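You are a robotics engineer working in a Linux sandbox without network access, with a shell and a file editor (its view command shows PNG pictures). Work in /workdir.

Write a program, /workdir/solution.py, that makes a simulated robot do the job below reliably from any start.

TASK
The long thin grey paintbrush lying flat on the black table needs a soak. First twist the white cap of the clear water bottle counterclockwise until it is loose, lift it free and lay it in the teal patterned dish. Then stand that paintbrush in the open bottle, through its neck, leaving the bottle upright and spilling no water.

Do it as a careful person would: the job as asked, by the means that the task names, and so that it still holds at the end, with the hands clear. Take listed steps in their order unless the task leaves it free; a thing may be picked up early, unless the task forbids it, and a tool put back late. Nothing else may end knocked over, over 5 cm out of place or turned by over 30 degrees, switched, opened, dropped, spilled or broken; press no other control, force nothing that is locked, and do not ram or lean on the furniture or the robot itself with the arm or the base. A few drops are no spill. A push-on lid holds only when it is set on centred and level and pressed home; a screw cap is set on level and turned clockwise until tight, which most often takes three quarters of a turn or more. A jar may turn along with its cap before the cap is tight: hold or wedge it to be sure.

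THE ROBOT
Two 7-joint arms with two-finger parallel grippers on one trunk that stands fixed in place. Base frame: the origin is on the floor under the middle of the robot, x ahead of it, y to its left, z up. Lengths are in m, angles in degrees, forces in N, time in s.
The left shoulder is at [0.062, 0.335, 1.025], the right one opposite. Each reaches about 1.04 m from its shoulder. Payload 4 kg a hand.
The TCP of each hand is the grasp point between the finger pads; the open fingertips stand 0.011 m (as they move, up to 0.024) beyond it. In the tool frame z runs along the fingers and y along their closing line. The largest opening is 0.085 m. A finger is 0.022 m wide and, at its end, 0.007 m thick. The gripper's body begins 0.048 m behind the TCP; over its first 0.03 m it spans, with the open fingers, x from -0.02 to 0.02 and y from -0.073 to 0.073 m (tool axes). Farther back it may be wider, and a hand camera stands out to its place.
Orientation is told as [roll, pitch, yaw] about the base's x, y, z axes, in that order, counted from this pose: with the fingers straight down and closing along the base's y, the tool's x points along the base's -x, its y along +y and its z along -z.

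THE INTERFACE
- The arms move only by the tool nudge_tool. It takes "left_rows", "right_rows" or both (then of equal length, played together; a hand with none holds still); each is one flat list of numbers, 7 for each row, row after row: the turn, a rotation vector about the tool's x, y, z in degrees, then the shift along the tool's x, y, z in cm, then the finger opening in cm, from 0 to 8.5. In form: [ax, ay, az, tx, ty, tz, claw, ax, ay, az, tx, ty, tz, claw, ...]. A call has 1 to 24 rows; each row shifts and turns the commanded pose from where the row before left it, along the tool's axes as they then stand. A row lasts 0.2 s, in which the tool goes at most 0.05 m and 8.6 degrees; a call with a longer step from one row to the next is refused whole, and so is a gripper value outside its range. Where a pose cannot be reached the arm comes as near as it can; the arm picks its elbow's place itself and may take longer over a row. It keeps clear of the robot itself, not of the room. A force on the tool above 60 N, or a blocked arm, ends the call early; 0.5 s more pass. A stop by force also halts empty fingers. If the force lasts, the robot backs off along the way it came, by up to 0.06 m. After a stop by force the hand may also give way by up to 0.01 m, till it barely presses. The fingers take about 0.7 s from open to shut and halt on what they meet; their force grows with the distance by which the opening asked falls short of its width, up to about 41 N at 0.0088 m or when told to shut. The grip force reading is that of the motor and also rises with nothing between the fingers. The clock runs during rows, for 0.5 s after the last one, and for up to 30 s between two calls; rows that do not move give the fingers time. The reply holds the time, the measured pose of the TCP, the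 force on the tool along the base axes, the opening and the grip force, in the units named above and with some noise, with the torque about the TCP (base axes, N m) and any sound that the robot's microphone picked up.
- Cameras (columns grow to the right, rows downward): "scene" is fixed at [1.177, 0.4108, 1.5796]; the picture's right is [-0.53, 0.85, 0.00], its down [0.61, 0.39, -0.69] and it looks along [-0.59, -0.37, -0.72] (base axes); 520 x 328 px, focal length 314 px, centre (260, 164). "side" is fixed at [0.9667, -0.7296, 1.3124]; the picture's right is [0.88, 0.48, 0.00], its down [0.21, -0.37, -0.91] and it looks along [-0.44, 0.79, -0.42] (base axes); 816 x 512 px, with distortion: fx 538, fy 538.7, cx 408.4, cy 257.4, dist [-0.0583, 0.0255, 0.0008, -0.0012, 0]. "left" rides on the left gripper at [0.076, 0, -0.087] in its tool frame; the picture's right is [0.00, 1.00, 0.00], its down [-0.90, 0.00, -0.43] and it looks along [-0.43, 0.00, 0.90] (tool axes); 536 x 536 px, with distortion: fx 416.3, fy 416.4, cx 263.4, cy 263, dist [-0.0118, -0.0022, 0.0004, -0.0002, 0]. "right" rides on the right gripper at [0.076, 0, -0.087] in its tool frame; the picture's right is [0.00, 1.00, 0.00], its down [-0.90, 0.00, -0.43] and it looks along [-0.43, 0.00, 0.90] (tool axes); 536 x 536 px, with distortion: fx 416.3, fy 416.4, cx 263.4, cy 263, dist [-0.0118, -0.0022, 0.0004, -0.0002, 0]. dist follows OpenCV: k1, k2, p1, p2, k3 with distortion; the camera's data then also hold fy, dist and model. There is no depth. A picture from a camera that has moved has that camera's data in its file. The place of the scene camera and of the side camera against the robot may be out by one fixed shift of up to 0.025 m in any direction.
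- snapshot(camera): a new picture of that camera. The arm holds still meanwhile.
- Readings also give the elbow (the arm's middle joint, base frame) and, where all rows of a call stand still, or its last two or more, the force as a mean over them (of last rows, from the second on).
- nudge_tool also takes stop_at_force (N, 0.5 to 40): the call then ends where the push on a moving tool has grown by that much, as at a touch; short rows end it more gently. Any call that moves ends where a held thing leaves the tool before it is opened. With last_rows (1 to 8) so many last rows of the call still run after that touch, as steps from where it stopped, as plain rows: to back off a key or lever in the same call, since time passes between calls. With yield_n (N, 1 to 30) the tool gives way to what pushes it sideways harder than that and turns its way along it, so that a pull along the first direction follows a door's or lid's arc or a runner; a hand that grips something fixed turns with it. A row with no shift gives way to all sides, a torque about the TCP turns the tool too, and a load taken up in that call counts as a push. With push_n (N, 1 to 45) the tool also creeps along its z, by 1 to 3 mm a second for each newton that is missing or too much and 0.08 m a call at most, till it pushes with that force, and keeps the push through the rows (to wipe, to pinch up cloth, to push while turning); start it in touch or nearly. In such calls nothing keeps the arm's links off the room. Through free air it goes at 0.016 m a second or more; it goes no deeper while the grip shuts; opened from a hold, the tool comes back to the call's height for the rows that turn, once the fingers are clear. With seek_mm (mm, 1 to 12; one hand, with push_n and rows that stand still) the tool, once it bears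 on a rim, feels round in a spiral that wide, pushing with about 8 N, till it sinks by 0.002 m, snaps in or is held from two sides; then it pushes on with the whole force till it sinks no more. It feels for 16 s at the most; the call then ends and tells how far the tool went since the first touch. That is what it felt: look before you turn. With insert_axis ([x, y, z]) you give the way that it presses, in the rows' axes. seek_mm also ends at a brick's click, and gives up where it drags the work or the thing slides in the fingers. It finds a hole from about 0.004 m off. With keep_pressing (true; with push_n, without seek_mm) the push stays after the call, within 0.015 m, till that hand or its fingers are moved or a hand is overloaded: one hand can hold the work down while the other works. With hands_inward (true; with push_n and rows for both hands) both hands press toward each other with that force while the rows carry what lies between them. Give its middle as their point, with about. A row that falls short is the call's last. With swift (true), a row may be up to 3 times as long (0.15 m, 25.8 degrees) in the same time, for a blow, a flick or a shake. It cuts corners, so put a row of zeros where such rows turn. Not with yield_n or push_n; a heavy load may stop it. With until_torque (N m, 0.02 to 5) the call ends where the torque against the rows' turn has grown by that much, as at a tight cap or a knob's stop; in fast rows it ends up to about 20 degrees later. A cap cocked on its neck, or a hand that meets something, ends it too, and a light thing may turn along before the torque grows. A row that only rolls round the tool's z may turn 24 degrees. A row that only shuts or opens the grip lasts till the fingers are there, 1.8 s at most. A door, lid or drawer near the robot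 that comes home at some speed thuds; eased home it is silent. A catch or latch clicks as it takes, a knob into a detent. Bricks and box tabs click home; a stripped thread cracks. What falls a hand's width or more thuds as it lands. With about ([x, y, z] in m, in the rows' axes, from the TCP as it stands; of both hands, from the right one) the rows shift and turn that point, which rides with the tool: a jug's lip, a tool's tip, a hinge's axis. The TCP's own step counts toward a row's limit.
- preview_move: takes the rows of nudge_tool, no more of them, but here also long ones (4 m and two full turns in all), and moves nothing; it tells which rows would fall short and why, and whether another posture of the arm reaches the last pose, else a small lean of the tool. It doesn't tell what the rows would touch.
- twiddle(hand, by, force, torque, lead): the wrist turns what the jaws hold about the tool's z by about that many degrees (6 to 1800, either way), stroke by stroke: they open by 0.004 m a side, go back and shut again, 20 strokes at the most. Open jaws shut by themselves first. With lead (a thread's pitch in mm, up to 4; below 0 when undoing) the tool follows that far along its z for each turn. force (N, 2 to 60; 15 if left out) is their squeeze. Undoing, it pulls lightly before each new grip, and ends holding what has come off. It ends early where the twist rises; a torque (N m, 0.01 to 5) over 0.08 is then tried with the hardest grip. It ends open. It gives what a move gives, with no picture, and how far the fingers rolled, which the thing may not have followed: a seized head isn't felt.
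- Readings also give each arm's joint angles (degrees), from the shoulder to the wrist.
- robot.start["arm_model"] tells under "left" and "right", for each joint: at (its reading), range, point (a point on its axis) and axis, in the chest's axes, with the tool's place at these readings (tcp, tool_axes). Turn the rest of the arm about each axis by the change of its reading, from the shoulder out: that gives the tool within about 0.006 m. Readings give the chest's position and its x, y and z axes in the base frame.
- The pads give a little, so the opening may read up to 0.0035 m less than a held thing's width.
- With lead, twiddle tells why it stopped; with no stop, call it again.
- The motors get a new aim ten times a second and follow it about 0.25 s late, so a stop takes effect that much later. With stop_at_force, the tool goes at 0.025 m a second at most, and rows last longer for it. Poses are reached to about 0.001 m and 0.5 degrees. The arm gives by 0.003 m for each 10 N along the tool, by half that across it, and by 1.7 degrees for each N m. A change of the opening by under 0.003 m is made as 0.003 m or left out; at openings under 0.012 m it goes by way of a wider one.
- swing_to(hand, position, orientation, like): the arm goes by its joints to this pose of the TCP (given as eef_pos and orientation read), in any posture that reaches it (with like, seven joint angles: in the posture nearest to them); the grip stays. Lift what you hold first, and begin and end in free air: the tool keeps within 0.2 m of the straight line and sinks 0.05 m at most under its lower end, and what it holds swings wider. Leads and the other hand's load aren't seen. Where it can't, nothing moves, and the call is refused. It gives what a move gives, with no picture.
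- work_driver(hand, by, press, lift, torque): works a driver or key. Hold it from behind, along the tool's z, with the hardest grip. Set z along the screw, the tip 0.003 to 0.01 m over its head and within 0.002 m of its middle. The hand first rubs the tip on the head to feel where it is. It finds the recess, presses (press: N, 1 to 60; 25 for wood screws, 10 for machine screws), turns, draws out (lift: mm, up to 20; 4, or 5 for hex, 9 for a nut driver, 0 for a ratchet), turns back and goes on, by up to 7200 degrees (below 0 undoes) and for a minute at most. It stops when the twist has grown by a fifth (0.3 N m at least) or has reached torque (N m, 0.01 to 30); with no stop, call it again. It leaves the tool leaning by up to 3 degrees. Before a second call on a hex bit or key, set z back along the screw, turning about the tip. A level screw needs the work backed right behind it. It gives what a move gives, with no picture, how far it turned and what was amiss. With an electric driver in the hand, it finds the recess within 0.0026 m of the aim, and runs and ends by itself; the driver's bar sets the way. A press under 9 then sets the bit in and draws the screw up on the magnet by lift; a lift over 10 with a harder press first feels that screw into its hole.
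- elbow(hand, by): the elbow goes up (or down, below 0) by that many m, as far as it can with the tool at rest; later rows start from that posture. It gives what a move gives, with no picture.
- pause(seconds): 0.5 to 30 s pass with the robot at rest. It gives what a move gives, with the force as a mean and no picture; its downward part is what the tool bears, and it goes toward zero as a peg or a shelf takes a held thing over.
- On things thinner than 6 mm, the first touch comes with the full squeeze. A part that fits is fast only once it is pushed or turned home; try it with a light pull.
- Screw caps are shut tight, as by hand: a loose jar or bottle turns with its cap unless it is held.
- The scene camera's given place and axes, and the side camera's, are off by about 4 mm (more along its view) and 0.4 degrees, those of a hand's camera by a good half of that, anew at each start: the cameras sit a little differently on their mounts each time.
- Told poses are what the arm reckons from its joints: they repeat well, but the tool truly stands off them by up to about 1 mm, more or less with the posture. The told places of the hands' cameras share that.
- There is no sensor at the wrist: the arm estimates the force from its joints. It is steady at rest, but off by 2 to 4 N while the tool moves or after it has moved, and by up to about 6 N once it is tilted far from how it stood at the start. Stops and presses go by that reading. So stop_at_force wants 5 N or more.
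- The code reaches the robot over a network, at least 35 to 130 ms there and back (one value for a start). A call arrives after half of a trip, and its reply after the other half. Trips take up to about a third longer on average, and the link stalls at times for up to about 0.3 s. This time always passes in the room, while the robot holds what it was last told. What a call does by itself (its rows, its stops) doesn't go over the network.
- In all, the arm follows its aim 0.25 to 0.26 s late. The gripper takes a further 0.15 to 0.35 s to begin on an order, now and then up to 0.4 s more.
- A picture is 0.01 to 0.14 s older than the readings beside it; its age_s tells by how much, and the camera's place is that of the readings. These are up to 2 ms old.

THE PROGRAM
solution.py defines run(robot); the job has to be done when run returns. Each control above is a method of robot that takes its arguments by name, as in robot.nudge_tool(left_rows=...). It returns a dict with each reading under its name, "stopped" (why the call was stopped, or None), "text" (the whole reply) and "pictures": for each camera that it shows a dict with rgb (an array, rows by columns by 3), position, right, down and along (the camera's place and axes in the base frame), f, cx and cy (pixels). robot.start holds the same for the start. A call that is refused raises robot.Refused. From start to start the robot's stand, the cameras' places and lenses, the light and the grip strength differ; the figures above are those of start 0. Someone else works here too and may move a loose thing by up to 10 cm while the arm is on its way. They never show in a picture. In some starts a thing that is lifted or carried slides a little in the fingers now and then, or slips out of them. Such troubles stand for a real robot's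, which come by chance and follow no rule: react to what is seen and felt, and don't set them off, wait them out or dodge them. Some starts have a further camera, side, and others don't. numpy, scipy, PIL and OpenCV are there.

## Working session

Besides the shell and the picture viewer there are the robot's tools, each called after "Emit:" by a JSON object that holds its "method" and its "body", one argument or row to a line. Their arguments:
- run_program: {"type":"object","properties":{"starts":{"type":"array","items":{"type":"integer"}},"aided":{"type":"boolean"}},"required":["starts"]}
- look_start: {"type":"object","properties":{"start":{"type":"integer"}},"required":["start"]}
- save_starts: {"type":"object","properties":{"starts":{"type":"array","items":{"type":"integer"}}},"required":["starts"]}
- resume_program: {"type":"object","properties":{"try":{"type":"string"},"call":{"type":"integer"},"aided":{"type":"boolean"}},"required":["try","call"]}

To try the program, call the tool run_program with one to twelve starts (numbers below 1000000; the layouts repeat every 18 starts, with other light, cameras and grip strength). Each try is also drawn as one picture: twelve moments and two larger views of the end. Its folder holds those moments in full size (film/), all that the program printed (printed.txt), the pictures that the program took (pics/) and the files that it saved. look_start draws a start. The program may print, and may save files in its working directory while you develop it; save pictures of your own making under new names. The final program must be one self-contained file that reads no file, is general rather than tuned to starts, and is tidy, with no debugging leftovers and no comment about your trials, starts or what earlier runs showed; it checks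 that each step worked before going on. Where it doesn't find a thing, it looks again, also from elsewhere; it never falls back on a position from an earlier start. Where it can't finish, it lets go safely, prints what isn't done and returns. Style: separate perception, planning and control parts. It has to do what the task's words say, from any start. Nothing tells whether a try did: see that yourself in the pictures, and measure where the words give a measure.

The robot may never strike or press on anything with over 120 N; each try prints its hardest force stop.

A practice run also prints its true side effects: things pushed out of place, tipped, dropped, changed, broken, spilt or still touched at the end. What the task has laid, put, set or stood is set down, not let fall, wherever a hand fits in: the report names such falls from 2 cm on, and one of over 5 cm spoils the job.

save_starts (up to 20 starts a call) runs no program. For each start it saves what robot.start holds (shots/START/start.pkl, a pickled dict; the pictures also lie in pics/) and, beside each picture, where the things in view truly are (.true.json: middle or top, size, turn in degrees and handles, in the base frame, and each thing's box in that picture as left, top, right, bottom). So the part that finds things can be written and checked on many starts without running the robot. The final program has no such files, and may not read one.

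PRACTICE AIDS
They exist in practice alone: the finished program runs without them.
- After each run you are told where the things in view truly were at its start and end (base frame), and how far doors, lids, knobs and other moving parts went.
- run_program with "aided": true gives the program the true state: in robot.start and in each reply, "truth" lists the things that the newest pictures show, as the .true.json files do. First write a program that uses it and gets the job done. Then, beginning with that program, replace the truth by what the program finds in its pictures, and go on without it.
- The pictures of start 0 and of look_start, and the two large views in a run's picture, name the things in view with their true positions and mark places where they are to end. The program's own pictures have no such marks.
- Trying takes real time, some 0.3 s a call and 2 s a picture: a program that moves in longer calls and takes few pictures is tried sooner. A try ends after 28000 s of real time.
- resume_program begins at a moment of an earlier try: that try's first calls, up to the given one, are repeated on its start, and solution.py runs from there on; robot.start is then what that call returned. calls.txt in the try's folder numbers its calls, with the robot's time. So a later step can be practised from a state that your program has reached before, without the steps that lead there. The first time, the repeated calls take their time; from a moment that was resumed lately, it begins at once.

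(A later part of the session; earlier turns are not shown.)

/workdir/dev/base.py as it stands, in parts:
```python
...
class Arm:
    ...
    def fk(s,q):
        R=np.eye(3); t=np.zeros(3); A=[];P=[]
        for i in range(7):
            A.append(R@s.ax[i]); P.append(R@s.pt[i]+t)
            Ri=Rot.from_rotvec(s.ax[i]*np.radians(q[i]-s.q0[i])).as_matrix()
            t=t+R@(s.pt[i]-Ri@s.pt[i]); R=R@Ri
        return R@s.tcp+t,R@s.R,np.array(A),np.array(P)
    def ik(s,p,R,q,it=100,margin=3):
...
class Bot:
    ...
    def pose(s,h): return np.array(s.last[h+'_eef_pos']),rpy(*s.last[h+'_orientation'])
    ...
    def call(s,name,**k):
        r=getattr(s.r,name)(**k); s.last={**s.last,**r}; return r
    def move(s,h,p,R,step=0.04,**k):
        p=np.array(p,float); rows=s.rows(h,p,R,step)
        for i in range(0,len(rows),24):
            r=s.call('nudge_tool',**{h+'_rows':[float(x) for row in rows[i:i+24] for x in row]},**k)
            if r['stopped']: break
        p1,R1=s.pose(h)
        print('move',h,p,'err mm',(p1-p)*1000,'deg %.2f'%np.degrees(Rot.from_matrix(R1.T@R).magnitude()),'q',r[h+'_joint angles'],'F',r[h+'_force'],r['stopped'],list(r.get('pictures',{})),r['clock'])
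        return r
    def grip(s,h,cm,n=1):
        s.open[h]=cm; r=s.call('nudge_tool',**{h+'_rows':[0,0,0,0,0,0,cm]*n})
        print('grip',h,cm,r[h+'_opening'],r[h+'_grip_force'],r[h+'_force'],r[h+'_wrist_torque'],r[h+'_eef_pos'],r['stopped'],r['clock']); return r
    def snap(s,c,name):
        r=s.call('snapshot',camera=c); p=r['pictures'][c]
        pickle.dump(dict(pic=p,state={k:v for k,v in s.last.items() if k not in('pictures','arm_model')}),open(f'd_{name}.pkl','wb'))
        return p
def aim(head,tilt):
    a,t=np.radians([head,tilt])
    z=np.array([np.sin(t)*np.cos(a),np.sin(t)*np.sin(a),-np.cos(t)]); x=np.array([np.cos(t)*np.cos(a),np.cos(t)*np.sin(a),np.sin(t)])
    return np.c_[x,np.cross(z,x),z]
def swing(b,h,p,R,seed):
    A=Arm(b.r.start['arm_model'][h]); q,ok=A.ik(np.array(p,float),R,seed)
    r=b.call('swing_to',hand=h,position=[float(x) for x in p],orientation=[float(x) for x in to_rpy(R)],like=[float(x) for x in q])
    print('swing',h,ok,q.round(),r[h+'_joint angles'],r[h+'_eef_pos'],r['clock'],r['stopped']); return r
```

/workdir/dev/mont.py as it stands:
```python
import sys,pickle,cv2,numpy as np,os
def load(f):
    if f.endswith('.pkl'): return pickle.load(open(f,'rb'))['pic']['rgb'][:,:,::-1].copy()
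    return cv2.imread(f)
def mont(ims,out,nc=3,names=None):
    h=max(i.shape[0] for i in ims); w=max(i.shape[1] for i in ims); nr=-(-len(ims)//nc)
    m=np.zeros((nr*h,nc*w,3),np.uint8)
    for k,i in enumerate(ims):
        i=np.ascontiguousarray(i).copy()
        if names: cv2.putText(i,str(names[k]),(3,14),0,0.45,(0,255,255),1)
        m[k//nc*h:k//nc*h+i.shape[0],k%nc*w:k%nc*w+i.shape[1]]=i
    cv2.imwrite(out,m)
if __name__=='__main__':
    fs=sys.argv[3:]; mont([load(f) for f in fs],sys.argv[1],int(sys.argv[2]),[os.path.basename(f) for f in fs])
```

View /tmp/a.png

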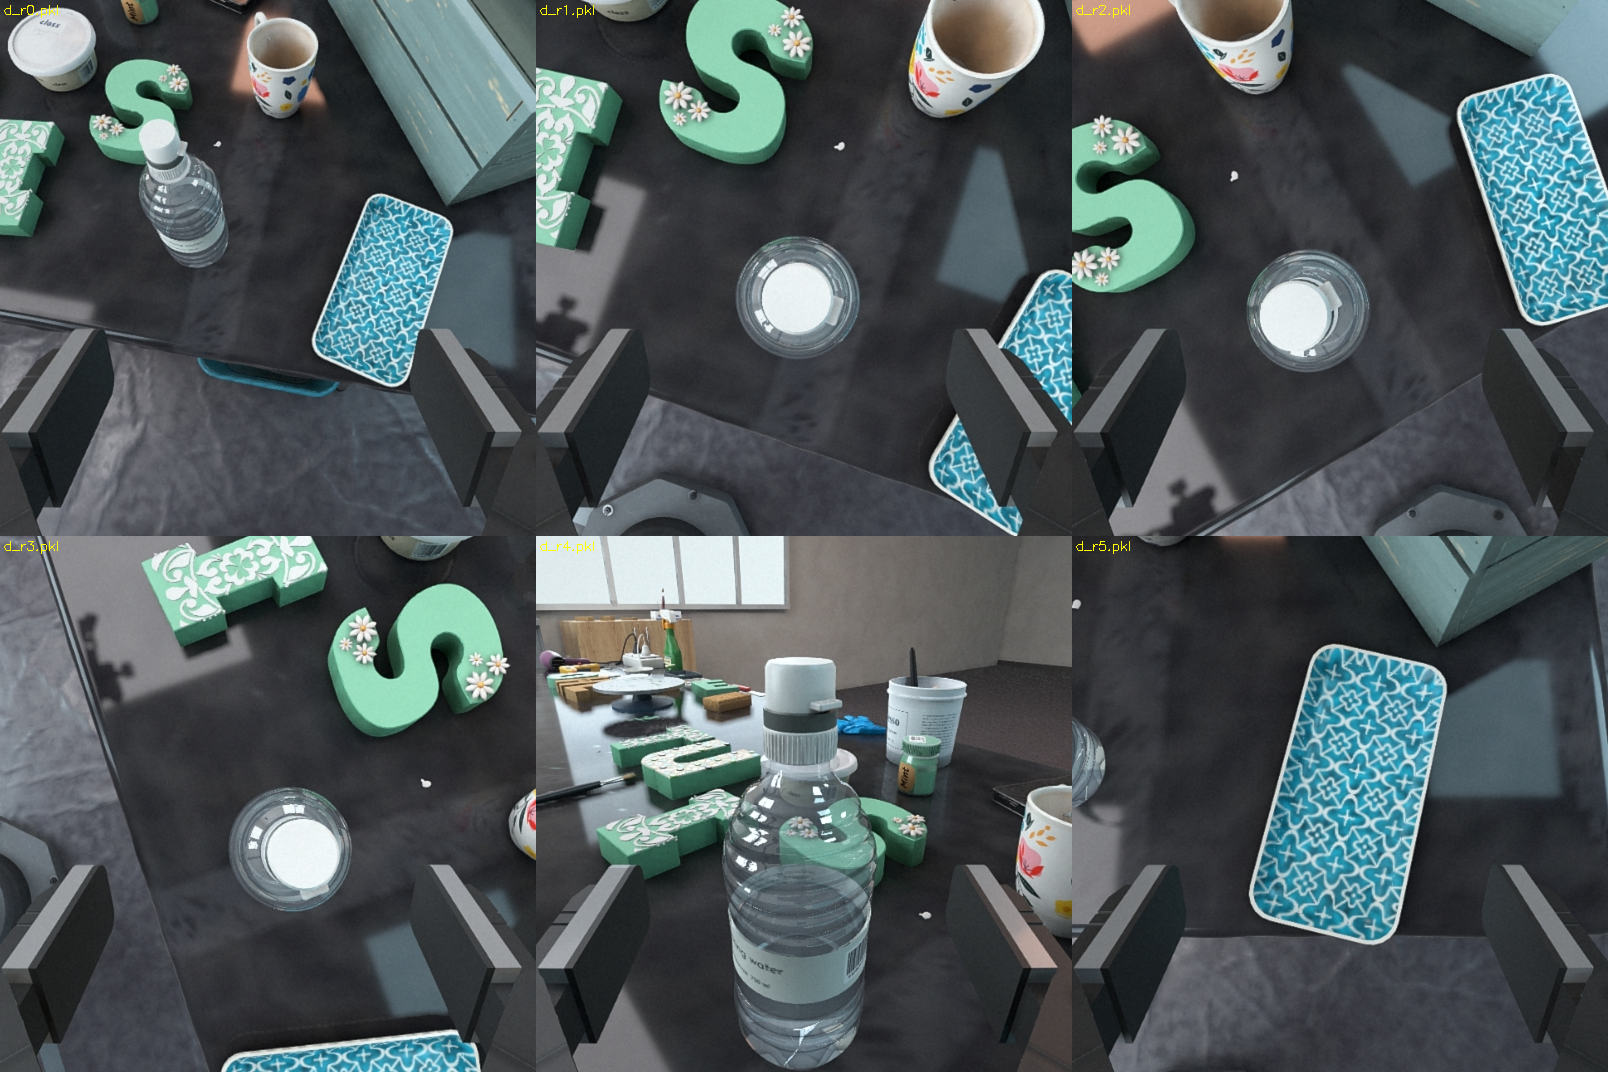

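View /tmp/b.png

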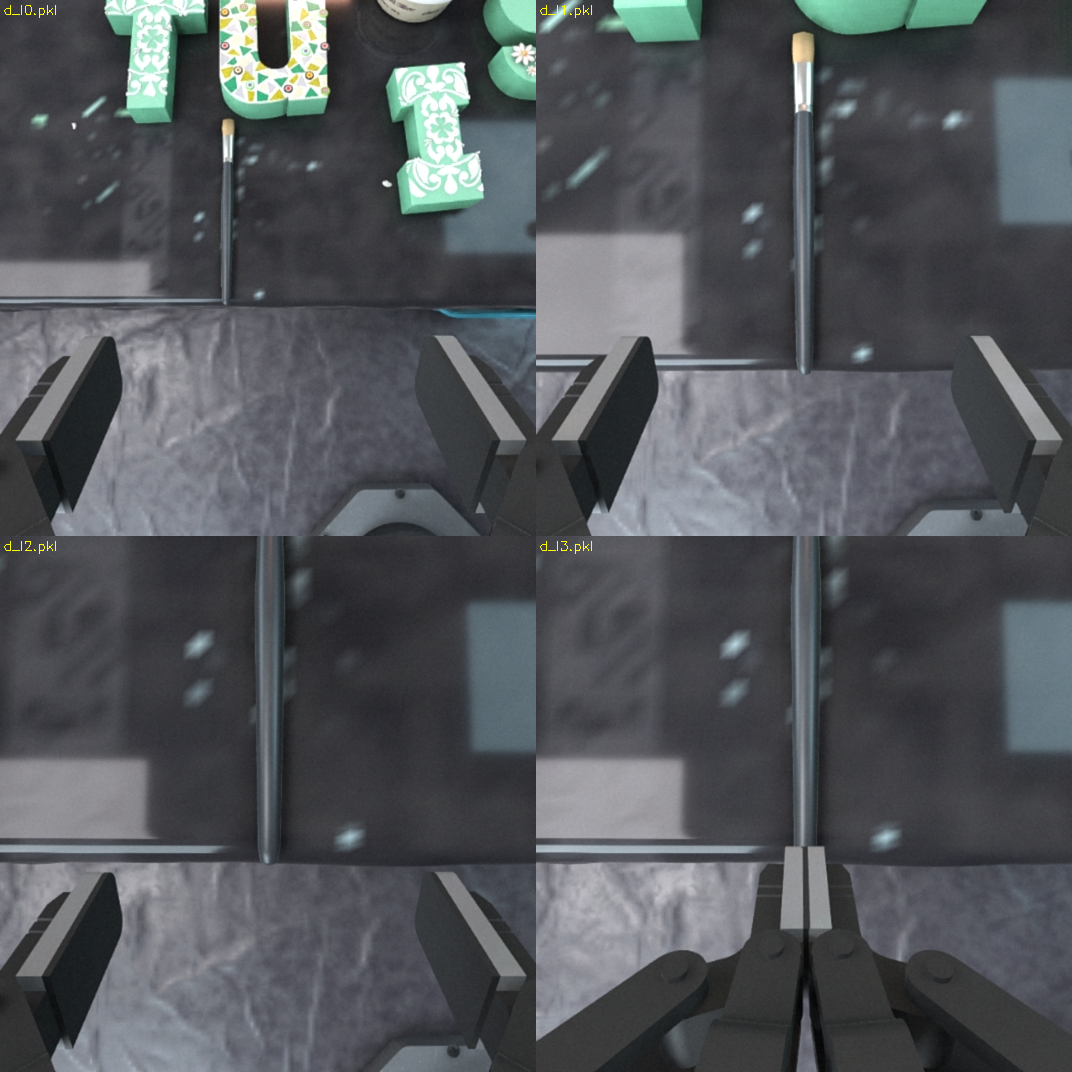

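```bash
cd /workdir; cat >> dev/base.py <<'EOF'
class Cam:
    def __init__(s,p):
        s.rgb=p['rgb']; s.c=np.array(p['position']); s.R=np.array([p['right'],p['down'],p['along']])
        s.K=np.array([[p['f'],0,p['cx']],[0,p.get('fy',p['f']),p['cy']],[0,0,1]]); s.d=np.array(p.get('dist',np.zeros(5)),float)
    def proj(s,P):
        P=(np.asarray(P,float).reshape(-1,3)-s.c)@s.R.T
        return cv2.projectPoints(P,np.zeros(3),np.zeros(3),s.K,s.d)[0].reshape(-1,2)
    def rays(s,uv):
        n=cv2.undistortPoints(np.asarray(uv,float).reshape(-1,1,2),s.K,s.d).reshape(-1,2)
        r=np.c_[n,np.ones(len(n))]@s.R; return r/np.linalg.norm(r,axis=1)[:,None]
    def plane(s,uv,z):
        r=s.rays(uv); return s.c+r*((z-s.c[2])/r[:,2])[:,None]
    def rect(s,o,u,v,w,h):
        g=np.array(o)+np.arange(w)[None,:,None]*np.array(u)+np.arange(h)[:,None,None]*np.array(v)
        m=s.proj(g).reshape(h,w,2).astype(np.float32); return cv2.remap(s.rgb,m[...,0],m[...,1],cv2.INTER_CUBIC)
def ld(f): return Cam(pickle.load(open(f,'rb'))['pic'])
EOF
cd dev; cat > v1.py <<'EOF'
from base import *
c=ld('../runs/002_start0/d_r4.pkl')
u=np.array([np.sin(np.radians(50)),-np.cos(np.radians(50)),0]); s=0.00025
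im=c.rect(np.array([0.77,-0.09,0.97])-u*0.05,u*s,[0,0,-s],400,960).copy()
for z in np.arange(0.74,0.97,0.01):
    y=int((0.97-z)/s); cv2.line(im,(0,y),(30,y),(255,255,0)); cv2.putText(im,'%.2f'%z,(32,y+4),0,0.4,(255,255,0))
for x in range(0,400,40): cv2.line(im,(x,0),(x,15),(255,255,0))
c=ld('../runs/002_start0/d_l1.pkl')
im2=c.rect([0.86,0.37+0.03,0.746],[0,-s,0],[-s,0,0],240,960).copy()
for z in np.arange(0.62,0.86,0.01):
    y=int((0.86-z)/s); cv2.line(im2,(0,y),(30,y),(255,255,0)); cv2.putText(im2,'%.2f'%z,(32,y+4),0,0.4,(255,255,0))
for x in range(0,240,40): cv2.line(im2,(x,0),(x,15),(255,255,0))
ims=[]
for n in ('r1','r2','r3'):
    c=ld(f'../runs/002_start0/d_{n}.pkl'); i=c.rect([0.77+0.04,-0.09+0.04,0.953],[0,-s,0],[-s,0,0],320,320).copy(); cv2.circle(i,(160,160),2,(255,0,0)); ims.append(i)
cv2.imwrite('/tmp/a.png',np.hstack([im,im2,np.vstack(ims)])[:,:,::-1])
EOF
python3 v1.py; python3 - <<'EOF'
import pickle
s=pickle.load(open('/workdir/runs/002_start0/d_r4.pkl','rb'))['state']
for t in s['truth']: print(t)
s=pickle.load(open('/workdir/runs/002_start0/d_r5.pkl','rb'))['state']
for t in s['truth']: print(t)
EOF
```

```text
{'name': 'water bottle', 'centre': [0.77, -0.09, 0.832], 'size': [0.075, 0.073, 0.185], 'yaw': -90.0, 'tilt': 0, 'foot_top_z': [0.74, 0.925]}
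{'name': 'grey paintbrush', 'centre': [0.74, 0.37, 0.746], 'size': [0.2, 0.012, 0.012], 'yaw': 0.0, 'tilt': 1, 'foot_top_z': [0.738, 0.754]}
{'name': 'bottle cap', 'centre': [0.77, -0.092, 0.934], 'size': [0.035, 0.032, 0.039], 'yaw': -90.0, 'tilt': 0, 'foot_top_z': [0.914, 0.953]}
{'name': 'patterned dish', 'centre': [0.752, -0.314, 0.75], 'size': [0.215, 0.109, 0.02], 'yaw': 166.0, 'tilt': 0, 'foot_top_z': [0.74, 0.76]}
{'name': 'filler crumb', 'centre': [0.912, -0.082, 0.741], 'size': [0.011, 0.008, 0.003], 'yaw': -39.0, 'tilt': 13, 'foot_top_z': [0.738, 0.744]}
{'name': 'flowered mug', 'centre': [1.011, -0.145, 0.791], 'size': [0.12, 0.081, 0.101], 'yaw': -154.0, 'tilt': 0, 'foot_top_z': [0.74, 0.841]}
{'name': 'daisy letter', 'centre': [0.938, 0.024, 0.758], 'size': [0.113, 0.145, 0.036], 'yaw': -90.0, 'tilt': 0, 'foot_top_z': [0.74, 0.776]}
{'name': 'stencilled serif letter', 'centre': [0.813, 0.157, 0.755], 'size': [0.08, 0.153, 0.031], 'yaw': -90.0, 'tilt': 0, 'foot_top_z': [0.74, 0.771]}
{'name': 'filler crumb', 'centre': [0.769, 0.202, 0.741], 'size': [0.011, 0.008, 0.003], 'yaw': -90.0, 'tilt': 3, 'foot_top_z': [0.74, 0.743]}
{'name': 'mosaic letter', 'centre': [0.918, 0.323, 0.755], 'size': [0.114, 0.15, 0.031], 'yaw': -90.0, 'tilt': 0, 'foot_top_z': [0.74, 0.771]}
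{'name': 'tub lid', 'centre': [1.004, 0.161, 0.789], 'size': [0.115, 0.113, 0.009], 'yaw': -144.0, 'tilt': 0, 'foot_top_z': [0.785, 0.794]}
{'name': 'water bottle', 'centre': [0.77, -0.09, 0.832], 'size': [0.075, 0.073, 0.185], 'yaw': -90.0, 'tilt': 0, 'foot_top_z': [0.74, 0.925]}
{'name': 'grey paintbrush', 'centre': [0.74, 0.37, 0.746], 'size': [0.2, 0.012, 0.012], 'yaw': 0.0, 'tilt': 1, 'foot_top_z': [0.738, 0.754]}
{'name': 'patterned dish', 'centre': [0.752, -0.314, 0.75], 'size': [0.215, 0.109, 0.02], 'yaw': 166.0, 'tilt': 0, 'foot_top_z': [0.74, 0.76]}
{'name': 'bottle cap', 'centre': [0.77, -0.092, 0.934], 'size': [0.035, 0.032, 0.039], 'yaw': -90.0, 'tilt': 0, 'foot_top_z': [0.914, 0.953]}
{'name': 'filler crumb', 'centre': [0.769, 0.202, 0.741], 'size': [0.011, 0.008, 0.003], 'yaw': -90.0, 'tilt': 3, 'foot_top_z': [0.74, 0.743]}
{'name': 'filler crumb', 'centre': [0.912, -0.082, 0.741], 'size': [0.011, 0.008, 0.003], 'yaw': -39.0, 'tilt': 13, 'foot_top_z': [0.738, 0.744]}
{'name': 'flowered mug', 'centre': [1.011, -0.145, 0.791], 'size': [0.12, 0.081, 0.101], 'yaw': -154.0, 'tilt': 0, 'foot_top_z': [0.74, 0.841]}
{'name': 'stencilled serif letter', 'centre': [0.813, 0.157, 0.755], 'size': [0.08, 0.153, 0.031], 'yaw': -90.0, 'tilt': 0, 'foot_top_z': [0.74, 0.771]}
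{'name': 'mosaic letter', 'centre': [0.918, 0.323, 0.755], 'size': [0.114, 0.15, 0.031], 'yaw': -90.0, 'tilt': 0, 'foot_top_z': [0.74, 0.771]}
```

View /tmp/a.png

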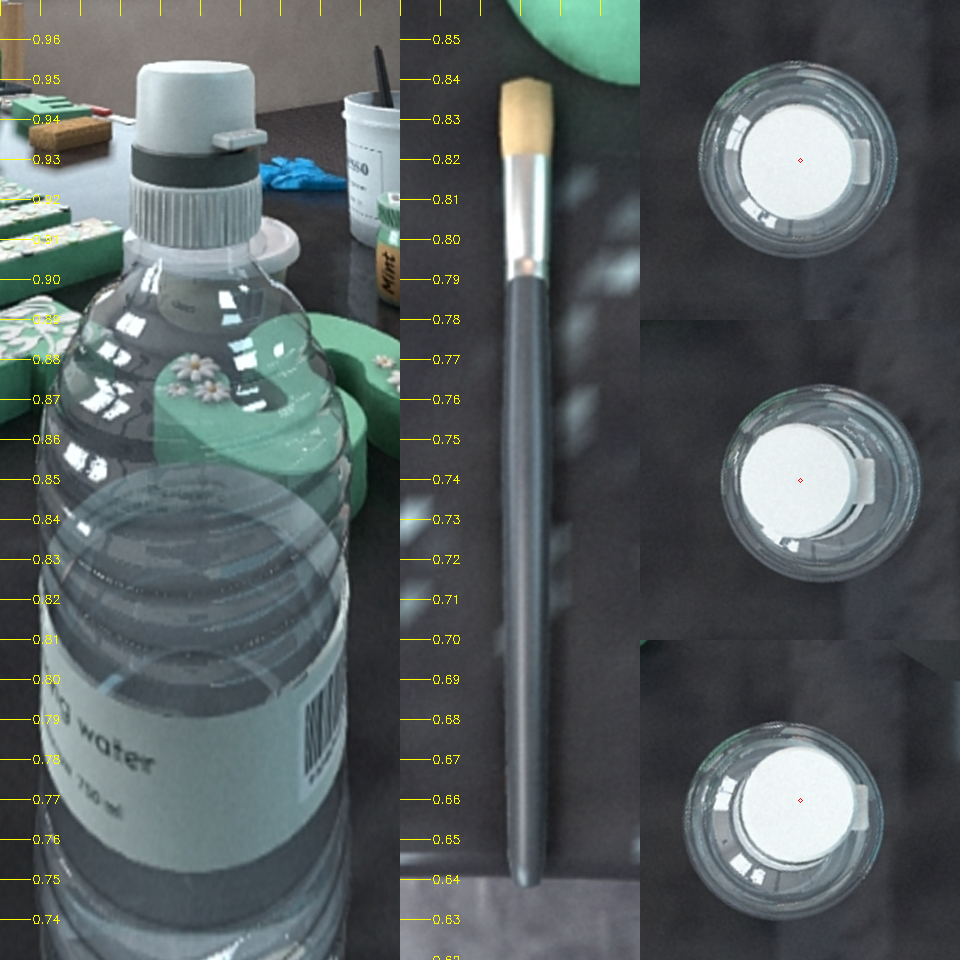

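```bash
cd /workdir; cat > dev/e2.py <<'EOF'
def tr(b,cam='right'):
    r=b.call('snapshot',camera=cam)
    for t in r['truth']:
        if t['name'] in('water bottle','bottle cap'): print('     ',t['name'],t['centre'],t['yaw'],t['tilt'],end='')
    print()
def rd(b,tag):
    r=b.last
    print('  ',tag,'R',r['right_eef_pos'],r['right_force'],r['right_wrist_torque'],r['right_opening'],r['right_grip_force'],'L',r['left_force'],r['left_wrist_torque'],r['stopped'], [l for l in r['text'].split('\n') if 'sound' in l or 'hear' in l])
def run(robot):
    b=Bot(robot)
    B=np.array([0.77,-0.09,0])
    swing(b,'left',(0.55,0.2,1.05),aim(-20,60),[15,20,0,110,0,-20,0])
    swing(b,'right',(0.6,-0.2,1.1),aim(10,45),[10,20,0,90,0,40,0])
    b.move('right',(0.75,-0.097,1.03),aim(19,30))
    R=aim(-35,88)
    b.move('left',B+[0,0,0.87]-R[:,2]*0.16,R)
    b.move('left',B+[0,0,0.82]-R[:,2]*0.13,R)
    b.snap('left','l0'); b.snap('right','r0')
    b.move('left',B+[0,0,0.82]-R[:,2]*0.0,R,step=0.02)
    b.move('left',B+[0,0,0.82]-R[:,2]*0.0,R,step=0.02)
    b.snap('left','l1'); b.snap('right','r1'); tr(b)
    b.grip('left',0); tr(b)
    b.snap('left','l2'); b.snap('right','r2')
    b.open['right']=5.5
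    h=0.941
    b.move('right',B+[0,0,1.0],aim(-31,30))
    for k in range(7):
        b.move('right',B+[0,0,h],aim(-31,30),step=0.02)
        b.move('right',B+[0,0,h],aim(-31,30),step=0.02)
        b.grip('right',0); tr(b)
        if k==0: b.snap('right','r3'); b.snap('side','s0')
        for j in range(2):
            _,R=b.pose('right'); w=R.T@np.array([0,0,1.])
            row=list(w*50/8)+list(w*0.04/8)+[0]
            b.call('nudge_tool',right_rows=row*8); rd(b,'turn')
        tr(b)
        _,R=b.pose('right'); w=R.T@np.array([0,0,1.])
        b.call('nudge_tool',right_rows=([0,0,0]+list(w*0.2)+[0])*2+[0]*21); rd(b,'pull'); tr(b)
        b.call('nudge_tool',right_rows=([0,0,0]+list(-w*0.2)+[0])*2+[0]*21); rd(b,'back')
        b.grip('right',5.5)
        h+=0.0008
        b.move('right',B+[0,0,h],aim(19,30))
EOF
cat dev/base.py dev/e2.py > solution.py
```

```text
(no output)
```

Emit:
{"method": "run_program", "body": {
  "starts": [0],
  "aided": true
}}

```text
start 0: the program ran to its end; ended at 146 s after 103 calls; force stops 0; side effects: bottle/cap tipped; bottle broken; bottle is still touched; picture: runs/003_start0/film.png
truly, at the start (base frame, m): water bottle middle [0.77, -0.09, 0.832], turned -90.0 degrees; grey paintbrush middle [0.74, 0.37, 0.746], turned 0.0 degrees
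truly, at the end (base frame, m): water bottle middle [0.768, -0.091, 0.834], turned -87.0 degrees; grey paintbrush middle [0.74, 0.37, 0.746], turned 0.0 degrees; bottle cap middle [0.856, -0.178, 0.757], turned 23.0 degrees; filler crumb middle [0.912, -0.082, 0.741], turned -39.0 degrees; daisy letter middle [0.938, 0.024, 0.758], turned -90.0 degrees; patterned dish middle [0.752, -0.314, 0.75], turned 166.0 degrees; flowered mug middle [1.011, -0.145, 0.791], turned -154.0 degrees; stencilled serif letter middle [0.813, 0.157, 0.755], turned -90.0 degrees; tub lid middle [1.004, 0.161, 0.789], turned -144.0 degrees; filler tub middle [1.004, 0.161, 0.765], turned -144.0 degrees; jar lid middle [1.128, 0.083, 0.805], turned -97.0 degrees; mint paint jar middle [1.128, 0.083, 0.775], turned -97.0 degrees; mosaic letter middle [0.918, 0.323, 0.755], turned -90.0 degrees
] 45.0 0
   turn R [0.77, -0.0908, 0.9454] [-0.3, -0.4, 0.2] [0.07, -0.08, -0.96] 0.0315 38.7 L [2.2, 0.6, 4.9] [0.19, 0.01, 0.9] None []
   turn R [0.7708, -0.0909, 0.9454] [0.0, -2.3, 0.3] [0.1, 0.02, -0.84] 0.0315 39.1 L [1.4, 0.0, 4.6] [-0.02, 0.09, 0.92] None []
      water bottle [0.772, -0.088, 0.833] -84.0 0      bottle cap [0.773, -0.086, 0.938] 52.0 0
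   pull R [0.7692, -0.0888, 0.9517] [-0.1, 0.5, 3.0] [0.13, 0.11, 0.06] 0.0315 39.0 L [1.8, 1.5, 4.5] [0.33, 0.07, -0.2] None []
      water bottle [0.771, -0.089, 0.832] -86.0 0      bottle cap [0.772, -0.084, 0.944] 54.0 0
   back R [0.77, -0.0886, 0.9515] [-1.3, -0.3, 6.6] [0.07, 0.14, 0.04] 0.0315 38.6 L [2.4, 1.4, 4.5] [0.32, 0.13, -0.19] None []
grip right 5.5 0.0555 0.0 [0.2, -0.5, 0.4] [0.13, 0.15, 0.04] [0.7695, -0.0885, 0.9516] None 126.4
move right [ 0.77   -0.09    0.9458] err mm [ 0.6 -1.3 -6.4] deg 0.37 q [15.1, 46.0, -6.3, 64.8, 6.1, 39.6, -2.8] F [-0.4, 0.3, 0.7] None [] 128.5
move right [ 0.77   -0.09    0.9458] err mm [-0.3  0.5 -0. ] deg 0.22 q [36.1, 56.4, 22.1, 43.3, 7.4, 65.3, -59.3] F [-0.9, 0.7, 0.9] None [] 130.7
move right [ 0.77   -0.09    0.9458] err mm [ 0.1 -0.6 -0.2] deg 0.22 q [36.0, 56.4, 22.0, 43.3, 7.4, 65.3, -59.1] F [-0.8, 1.2, 0.9] None [] 131.5
grip right 0 0.0225 41.0 [1.1, 0.1, 1.3] [0.1, 0.02, 0.14] [0.7704, -0.0907, 0.9452] None 133.4
      water bottle [0.771, -0.09, 0.832] -86.0 0      bottle cap [0.856, -0.178, 0.757] 23.0 96
   turn R [0.7735, -0.0916, 0.9513] [-0.3, 0.2, -0.6] [0.11, -0.14, -0.02] 0.0 32.9 L [0.2, 0.5, 3.8] [0.23, -0.04, -0.08] stopped in row 8 (right hand): the held thing left the tool; the commanded pose is now the measured one []
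   turn R [0.7733, -0.0922, 0.952] [-0.3, 0.6, 1.4] [-0.01, 0.04, 0.08] 0.0 33.0 L [2.2, -0.3, 2.1] [0.23, 0.19, -0.27] None []
      water bottle [0.768, -0.091, 0.833] -87.0 3      bottle cap [0.856, -0.178, 0.757] 23.0 96
   pull R [0.7735, -0.0919, 0.9548] [0.7, 0.1, -0.8] [0.13, 0.14, 0.08] 0.0 33.0 L [0.8, 0.3, 1.8] [0.25, 0.23, -0.26] None []
      water bottle [0.767, -0.091, 0.833] -87.0 3      bottle cap [0.856, -0.178, 0.757] 23.0 96
   back R [0.7738, -0.0916, 0.9521] [1.0, -0.7, 2.3] [0.08, 0.14, 0.1] 0.0 30.6 L [0.8, 0.3, 1.4] [0.26, 0.24, -0.25] None []
grip right 5.5 0.0548 0.0 [0.8, -0.5, 0.2] [0.07, 0.21, 0.04] [0.7732, -0.0918, 0.9512] None 143.3
move right [ 0.77   -0.09    0.9466] err mm [0.2 0.4 0.3] deg 0.14 q [16.1, 45.4, -5.1, 64.4, 5.6, 40.1, -3.1] F [-1.4, 0.0, 0.2] None [] 145.4
```

```bash
cd /workdir; d=runs/003_start0; grep -v '^move' $d/printed.txt | cut -c1-170 | head -52; grep '^move left' $d/printed.txt | cut -c1-170; python3 dev/mont.py /tmp/a.png 3 $d/d_l0.pkl $d/d_l2.pkl $d/d_r2.pkl $d/d_r3.pkl; python3 - <<'EOF'
import cv2,pickle
m=cv2.imread('/tmp/a.png'); s=pickle.load(open('/workdir/runs/003_start0/d_s0.pkl','rb'))['pic']['rgb'][:,:,::-1]
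m[536:536+512,536:536+816]=s; cv2.imwrite('/tmp/a.png',m)
EOF
```

```text
swing left True [ -2.   6. -12. 134.  24. -21. -17.] [-7.0, 5.8, -16.8, 133.9, 24.4, -20.4, -16.4] [0.55, 0.1998, 1.05] 9.1 None
swing right True [ 18.   7.   3. 107.   9.  22. -13.] [14.7, 6.6, -0.7, 106.5, 9.3, 22.5, -12.3] [0.5997, -0.2, 1.1004] 17.8 None
      water bottle [0.77, -0.09, 0.832] -90.0 0      bottle cap [0.77, -0.092, 0.934] -90.0 0
grip left 0 0.0668 40.5 [0.4, 0.8, 2.6] [0.25, 0.25, -0.01] [0.7702, -0.0899, 0.8209] None 27.9
      water bottle [0.771, -0.09, 0.832] -89.0 0      bottle cap [0.771, -0.091, 0.934] -89.0 0
grip right 0 0.0348 39.9 [-1.1, -0.8, 0.7] [0.06, 0.13, 0.03] [0.7701, -0.0908, 0.9407] None 34.2
      water bottle [0.771, -0.09, 0.832] -89.0 0      bottle cap [0.772, -0.091, 0.934] -89.0 0
   turn R [0.7701, -0.0903, 0.9414] [-0.5, -1.3, 1.7] [-0.04, -0.08, -0.07] 0.0348 39.8 L [0.9, 2.7, 2.1] [0.02, 0.19, 0.1] None []
   turn R [0.7703, -0.0908, 0.9419] [2.7, -1.9, 2.1] [0.24, 0.0, -0.05] 0.0345 40.2 L [-0.7, 1.2, 3.1] [0.16, 0.25, 0.09] None []
      water bottle [0.77, -0.089, 0.833] -89.0 1      bottle cap [0.771, -0.089, 0.935] 11.0 1
   pull R [0.7707, -0.0905, 0.942] [2.0, -1.7, -4.9] [0.21, -0.07, -0.02] 0.0345 39.3 L [-0.5, -0.1, 4.6] [0.0, 0.2, 0.11] None []
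      water bottle [0.771, -0.089, 0.833] -89.0 1      bottle cap [0.771, -0.088, 0.935] 11.0 1
   back R [0.7707, -0.0906, 0.942] [1.9, -1.6, 2.0] [0.28, -0.01, -0.01] 0.0345 40.0 L [0.8, -0.7, 4.6] [0.06, 0.1, 0.06] None []
grip right 5.5 0.0553 0.2 [-0.5, 0.0, -1.1] [0.08, -0.08, -0.07] [0.7701, -0.0902, 0.9406] None 43.8
grip right 0 0.0325 41.0 [0.1, 0.5, 1.8] [0.14, 0.11, 0.17] [0.7697, -0.0896, 0.9419] None 50.1
      water bottle [0.771, -0.09, 0.833] -88.0 0      bottle cap [0.772, -0.09, 0.935] 10.0 0
   turn R [0.7695, -0.0902, 0.9423] [-0.6, -0.4, 0.4] [-0.19, 0.0, -0.03] 0.032 40.6 L [0.6, -0.6, 4.9] [0.13, -0.05, 0.01] None []
   turn R [0.77, -0.0903, 0.9426] [1.7, -0.5, 1.7] [-0.25, 0.03, 0.06] 0.032 39.9 L [0.5, -0.1, 4.5] [0.24, 0.15, 0.06] None []
      water bottle [0.771, -0.089, 0.832] -88.0 0      bottle cap [0.77, -0.088, 0.936] 109.0 0
   pull R [0.7699, -0.09, 0.9426] [1.9, -0.1, -7.1] [-0.24, -0.05, 0.05] 0.032 40.8 L [-0.2, 0.3, 5.2] [0.21, 0.07, 0.05] None []
      water bottle [0.771, -0.089, 0.832] -88.0 0      bottle cap [0.77, -0.087, 0.936] 109.0 0
   back R [0.7702, -0.0901, 0.9425] [1.7, 1.5, 3.1] [-0.26, -0.01, 0.06] 0.032 41.1 L [1.3, -0.3, 4.4] [0.22, 0.03, 0.08] None []
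grip right 5.5 0.0548 0.1 [1.1, 1.4, -0.9] [-0.01, 0.24, 0.09] [0.7697, -0.0898, 0.9419] None 61.0
grip right 0 0.032 40.8 [-0.1, 1.5, 1.4] [-0.05, -0.21, 0.03] [0.7702, -0.0891, 0.9439] None 67.1
      water bottle [0.771, -0.089, 0.832] -88.0 0      bottle cap [0.77, -0.088, 0.936] 110.0 0
   turn R [0.77, -0.0898, 0.9445] [-1.8, 0.8, 1.6] [0.02, -0.33, -0.17] 0.032 40.7 L [1.5, 0.6, 4.8] [0.0, 0.07, -0.14] None []
   turn R [0.7695, -0.0906, 0.9452] [1.7, -0.3, 2.3] [0.03, -0.11, -0.02] 0.032 41.4 L [1.2, 0.9, 5.3] [0.15, 0.21, -0.22] None []
      water bottle [0.771, -0.089, 0.832] -88.0 0      bottle cap [0.769, -0.09, 0.937] -150.0 0
   pull R [0.7697, -0.0905, 0.9452] [1.1, -0.3, -4.8] [0.05, -0.1, -0.04] 0.032 41.4 L [0.4, 1.4, 5.0] [0.15, -0.07, -0.16] None []
      water bottle [0.771, -0.089, 0.832] -88.0 0      bottle cap [0.769, -0.09, 0.937] -150.0 0
   back R [0.7699, -0.0905, 0.9452] [-0.1, -0.7, 2.6] [-0.03, -0.02, -0.1] 0.032 40.4 L [1.6, 0.9, 5.2] [0.26, 0.23, -0.23] None []
grip right 5.5 0.0555 0.1 [-0.5, -0.5, -0.8] [0.2, -0.03, -0.03] [0.7693, -0.0893, 0.9432] None 76.4
grip right 0 0.0348 41.0 [-1.3, -0.7, 1.8] [0.13, 0.12, 0.09] [0.7696, -0.0906, 0.9439] None 83.1
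      water bottle [0.771, -0.089, 0.832] -88.0 0      bottle cap [0.77, -0.09, 0.937] -150.0 0
   turn R [0.7698, -0.0905, 0.9445] [1.1, -0.8, 2.2] [-0.05, 0.04, -0.06] 0.0348 41.1 L [0.2, 1.7, 5.6] [0.06, 0.17, -0.1] None []
   turn R [0.77, -0.0903, 0.9446] [0.6, -1.8, 2.7] [0.11, -0.06, -0.02] 0.0348 41.1 L [-0.3, 0.2, 4.4] [0.01, 0.1, 0.14] None []
      water bottle [0.77, -0.089, 0.833] -88.0 1      bottle cap [0.77, -0.09, 0.938] -51.0 1
   pull R [0.77, -0.0904, 0.9473] [1.2, -1.1, -2.3] [0.23, -0.03, -0.02] 0.0348 41.0 L [-0.1, -0.1, 4.5] [0.01, 0.15, 0.17] None []
      water bottle [0.77, -0.089, 0.833] -88.0 0      bottle cap [0.77, -0.09, 0.941] -51.0 1
   back R [0.7703, -0.0904, 0.9445] [1.5, -0.4, 0.6] [0.07, 0.14, 0.0] 0.0348 41.0 L [0.2, -0.5, 4.5] [0.04, 0.22, 0.17] None []
grip right 5.5 0.0555 0.1 [0.2, -0.6, -0.3] [0.11, 0.16, 0.0] [0.7703, -0.0904, 0.9435] None 92.5
grip right 0 0.0312 40.7 [-1.1, 0.2, 0.4] [0.03, -0.15, 0.14] [0.7703, -0.0899, 0.9447] None 98.8
      water bottle [0.771, -0.09, 0.832] -88.0 0      bottle cap [0.772, -0.091, 0.939] -51.0 1
   turn R [0.7703, -0.0895, 0.9441] [0.6, -0.5, 0.4] [0.06, -0.06, 0.1] 0.0312 41.1 L [1.1, 0.9, 3.8] [0.08, 0.1, -0.18] None []
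   turn R [0.7699, -0.0897, 0.9436] [1.6, -1.2, 0.0] [0.14, 0.1, 0.04] 0.0312 41.1 L [-0.1, 1.0, 5.5] [0.16, 0.21, -0.2] None []
      water bottle [0.771, -0.089, 0.832] -88.0 0      bottle cap [0.771, -0.088, 0.938] 45.0 1
   pull R [0.7696, -0.0902, 0.9482] [-0.1, -0.6, -1.2] [0.18, -0.03, -0.06] 0.0312 41.3 L [0.0, 0.7, 5.7] [0.25, 0.28, -0.17] None []
      water bottle [0.771, -0.09, 0.832] -88.0 0      bottle cap [0.771, -0.088, 0.943] 45.0 1
   back R [0.7701, -0.0902, 0.9443] [0.3, 0.4, 0.0] [0.03, 0.04, 0.0] 0.0312 40.7 L [0.2, 0.8, 5.4] [0.26, 0.35, -0.21] None []
grip right 5.5 0.0553 0.1 [0.2, 0.0, -0.4] [0.15, 0.11, 0.02] [0.7701, -0.0902, 0.9443] None 109.7
grip right 0 0.0352 40.1 [0.2, 2.7, 0.8] [0.31, -0.13, 0.11] [0.7699, -0.0885, 0.946] None 116.6
      water bottle [0.771, -0.09, 0.832] -88.0 0      bottle cap [0.771, -0.09, 0.938] 45.0 0
move left [0.639  0.0017 0.8756] err mm [ 0.2845  0.3837 -0.4839] deg 0.58 q [13.8, 67.2, -14.6, 118.6, 14.0, -89.3, 14.7] F [1.8, -0.3, 0.6] None [] 21.5
move left [ 0.6636 -0.0155  0.8245] err mm [ 0.0249 -1.0195  1.0631] deg 0.47 q [14.9, 74.5, -13.9, 109.1, 15.6, -87.7, 13.5] F [1.7, -0.8, 2.4] None [] 22.5
move left [ 0.77 -0.09  0.82] err mm [ 0.3  0.3 -1.3] deg 0.18 q [18.9, 77.8, -14.8, 83.1, 13.2, -65.7, 9.7] F [0.8, 0.9, 1.6] None [] 24.9
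move left [ 0.77 -0.09  0.82] err mm [0.5 0.4 0.4] deg 0.17 q [18.9, 77.6, -14.8, 83.3, 13.2, -65.6, 9.7] F [0.4, 0.2, 0.9] None [] 25.7
```

View /tmp/a.png

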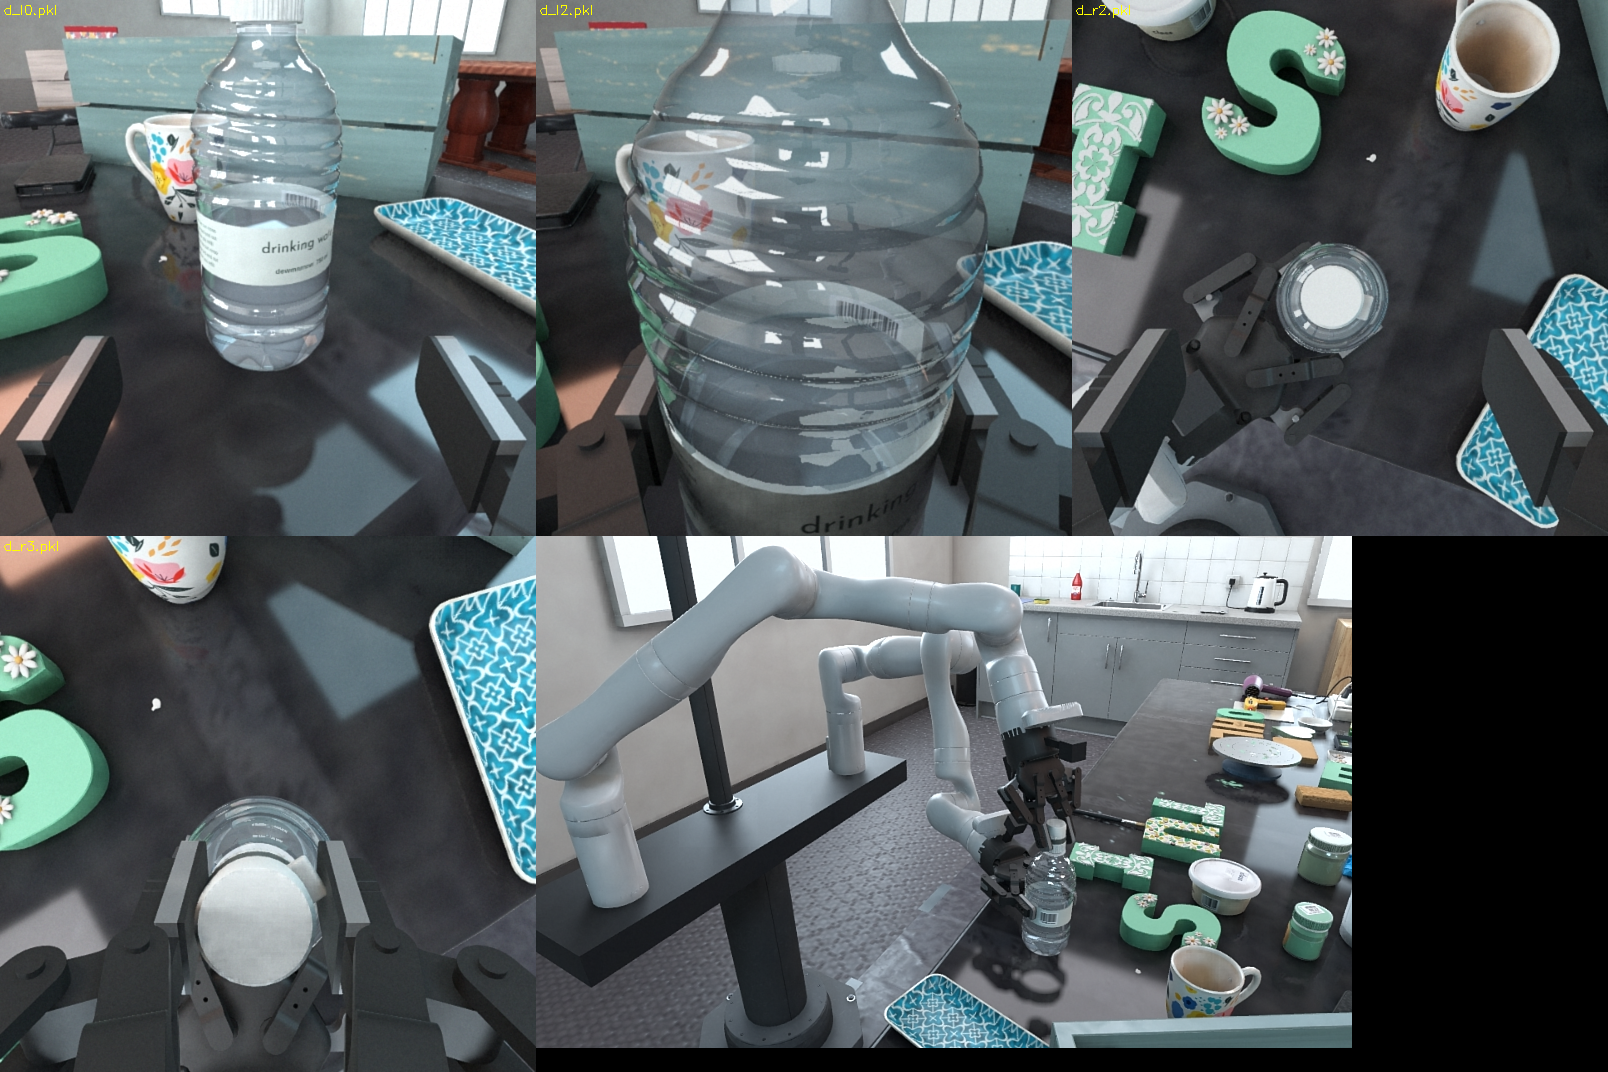

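```bash
cd /workdir; sed -n 58,68p runs/003_start0/calls.txt | tr '\n' ';'; cat > dev/ik2.py <<'EOF'
from base import *
s=pickle.load(open('/workdir/shots/0/start.pkl','rb'))
L=Arm(s['arm_model']['left'])
def roll(R,a): return R@Rot.from_euler('z',a,degrees=True).as_matrix()
def path(A,q,poses,n=25):
    for p,R in poses:
        p0,R0,_,_=A.fk(q); rv=Rot.from_matrix(R0.T@R).as_rotvec(); ok=True; lo=q.copy();hi=q.copy()
        for t in np.linspace(0,1,n):
            q,o=A.ik(p0+(np.array(p)-p0)*t,R0@Rot.from_rotvec(rv*t).as_matrix(),q); ok&=o; lo=np.minimum(lo,q);hi=np.maximum(hi,q)
        P=A.fk(q)[3]
        print('   ',ok,q.round(),'elbow',P[3].round(2),'wrist',P[5].round(2),'ang %.0f'%np.degrees(np.linalg.norm(rv)))
    return q
for al in (15,30):
  for h in (-30,-60,-90):
    print(al,h)
    q,ok=L.ik(np.array([0.655,0.37,0.76]),aim(0,al),[0,40,0,100,0,10,0]); print('   ',ok,q.round())
    path(L,q,[((0.655,0.37,0.95),aim(0,al)),((0.7,0.15,1.08),roll(aim(h,90-al),180)),((0.77,-0.09,1.14),roll(aim(h,90-al),180)),((0.77,-0.09,0.94),roll(aim(h,90-al),180))])
EOF
cd dev; python3 ik2.py
```

```text
58 83.1 s nudge_tool;59 83.2 s snapshot;60 85.5 s nudge_tool;61 87.7 s nudge_tool;62 87.8 s snapshot;63 89.4 s nudge_tool;64 89.5 s snapshot;65 91.1 s nudge_tool;66 92.5 s nudge_tool;67 94.5 s nudge_tool;68 96.6 s nudge_tool;15 -30
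    True [-6. 49. -3. 92.  2. 24.  3.]
    True [-7. 33. -3. 81.  1. 51.  3.] elbow [0.29 0.36 1.38] wrist [0.57 0.37 1.25] ang 0
    True [ -12.   28.  -22.  114. -148.   35.  -11.] elbow [0.25 0.38 1.4 ] wrist [0.44 0.3  1.16] ang 159
    True [  35.   36.    7.   82. -172.   13.  -12.] elbow [0.27 0.19 1.37] wrist [0.51 0.06 1.22] ang 0
    True [  48.   57.   29.   91. -172.   40.  -29.] elbow [0.3  0.07 1.25] wrist [0.51 0.06 1.02] ang 0
15 -60
    True [-6. 49. -3. 92.  2. 24.  3.]
    True [-7. 33. -3. 81.  1. 51.  3.] elbow [0.29 0.36 1.38] wrist [0.57 0.37 1.25] ang 0
    True [-22.  39. -20.  92. -83.  54. -53.] elbow [0.3  0.43 1.35] wrist [0.55 0.41 1.16] ang 139
    True [  7.  45. -18.  67. -79.  34. -77.] elbow [0.35 0.3  1.32] wrist [0.62 0.17 1.22] ang 0
    True [   3.   62.  -26.   75. -105.   33.  -34.] elbow [0.43 0.32 1.22] wrist [0.62 0.17 1.02] ang 0
15 -90
    True [-6. 49. -3. 92.  2. 24.  3.]
    True [-7. 33. -3. 81.  1. 51.  3.] elbow [0.29 0.36 1.38] wrist [0.57 0.37 1.25] ang 0
    True [-18.  58. -20.  51. -57.  88. -73.] elbow [0.4  0.45 1.25] wrist [0.7  0.45 1.16] ang 120
    False [   8.   78.   22.    5.  -95.   84. -112.] elbow [0.47 0.28 1.11] wrist [0.78 0.24 1.15] ang 0
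    True [ 13.  80.  20.  24. -96.  82. -79.] elbow [0.47 0.24 1.09] wrist [0.77 0.21 1.02] ang 14
30 -30
    True [ -8.  47.  -4. 108.   2.  -5.   5.]
    True [-10.  27.  -6.  99.   1.  24.   4.] elbow [0.24 0.37 1.4 ] wrist [0.5  0.37 1.22] ang 0
    True [ -8.  23. -19. 103. -98.  14. -65.] elbow [0.22 0.36 1.41] wrist [0.47 0.28 1.23] ang 159
    True [  47.   38.   33.   67.  -49.   23. -146.] elbow [0.24 0.14 1.35] wrist [0.54 0.04 1.29] ang 0
    True [  19.   52.  -22.   81.  -42.  -16. -126.] elbow [0.37 0.23 1.29] wrist [0.54 0.04 1.09] ang 0
30 -60
    True [ -8.  47.  -4. 108.   2.  -5.   5.]
    True [-10.  27.  -6.  99.   1.  24.   4.] elbow [0.24 0.37 1.4 ] wrist [0.5  0.37 1.22] ang 0
    True [-12.  33. -10.  84. -65.  53. -77.] elbow [0.29 0.38 1.38] wrist [0.57 0.38 1.23] ang 139
    True [  18.   44.   -1.   52.  -53.   46. -113.] elbow [0.34 0.25 1.33] wrist [0.64 0.14 1.29] ang 0
    True [  9.  56. -18.  68. -68.  26. -78.] elbow [0.41 0.28 1.26] wrist [0.64 0.14 1.09] ang 0
30 -90
    True [ -8.  47.  -4. 108.   2.  -5.   5.]
    True [-10.  27.  -6.  99.   1.  24.   4.] elbow [0.24 0.37 1.4 ] wrist [0.5  0.37 1.22] ang 0
    True [-12.  53. -11.  45. -51.  89. -81.] elbow [0.39 0.4  1.28] wrist [0.7  0.42 1.23] ang 120
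    False [   2.   65.  109.    5. -171.   78. -117.] elbow [0.44 0.33 1.2 ] wrist [0.73 0.35 1.34] ang 0
    True [  20.   86.  111.   17. -169.   91. -101.] elbow [0.46 0.2  1.05] wrist [0.77 0.18 1.09] ang 28
```

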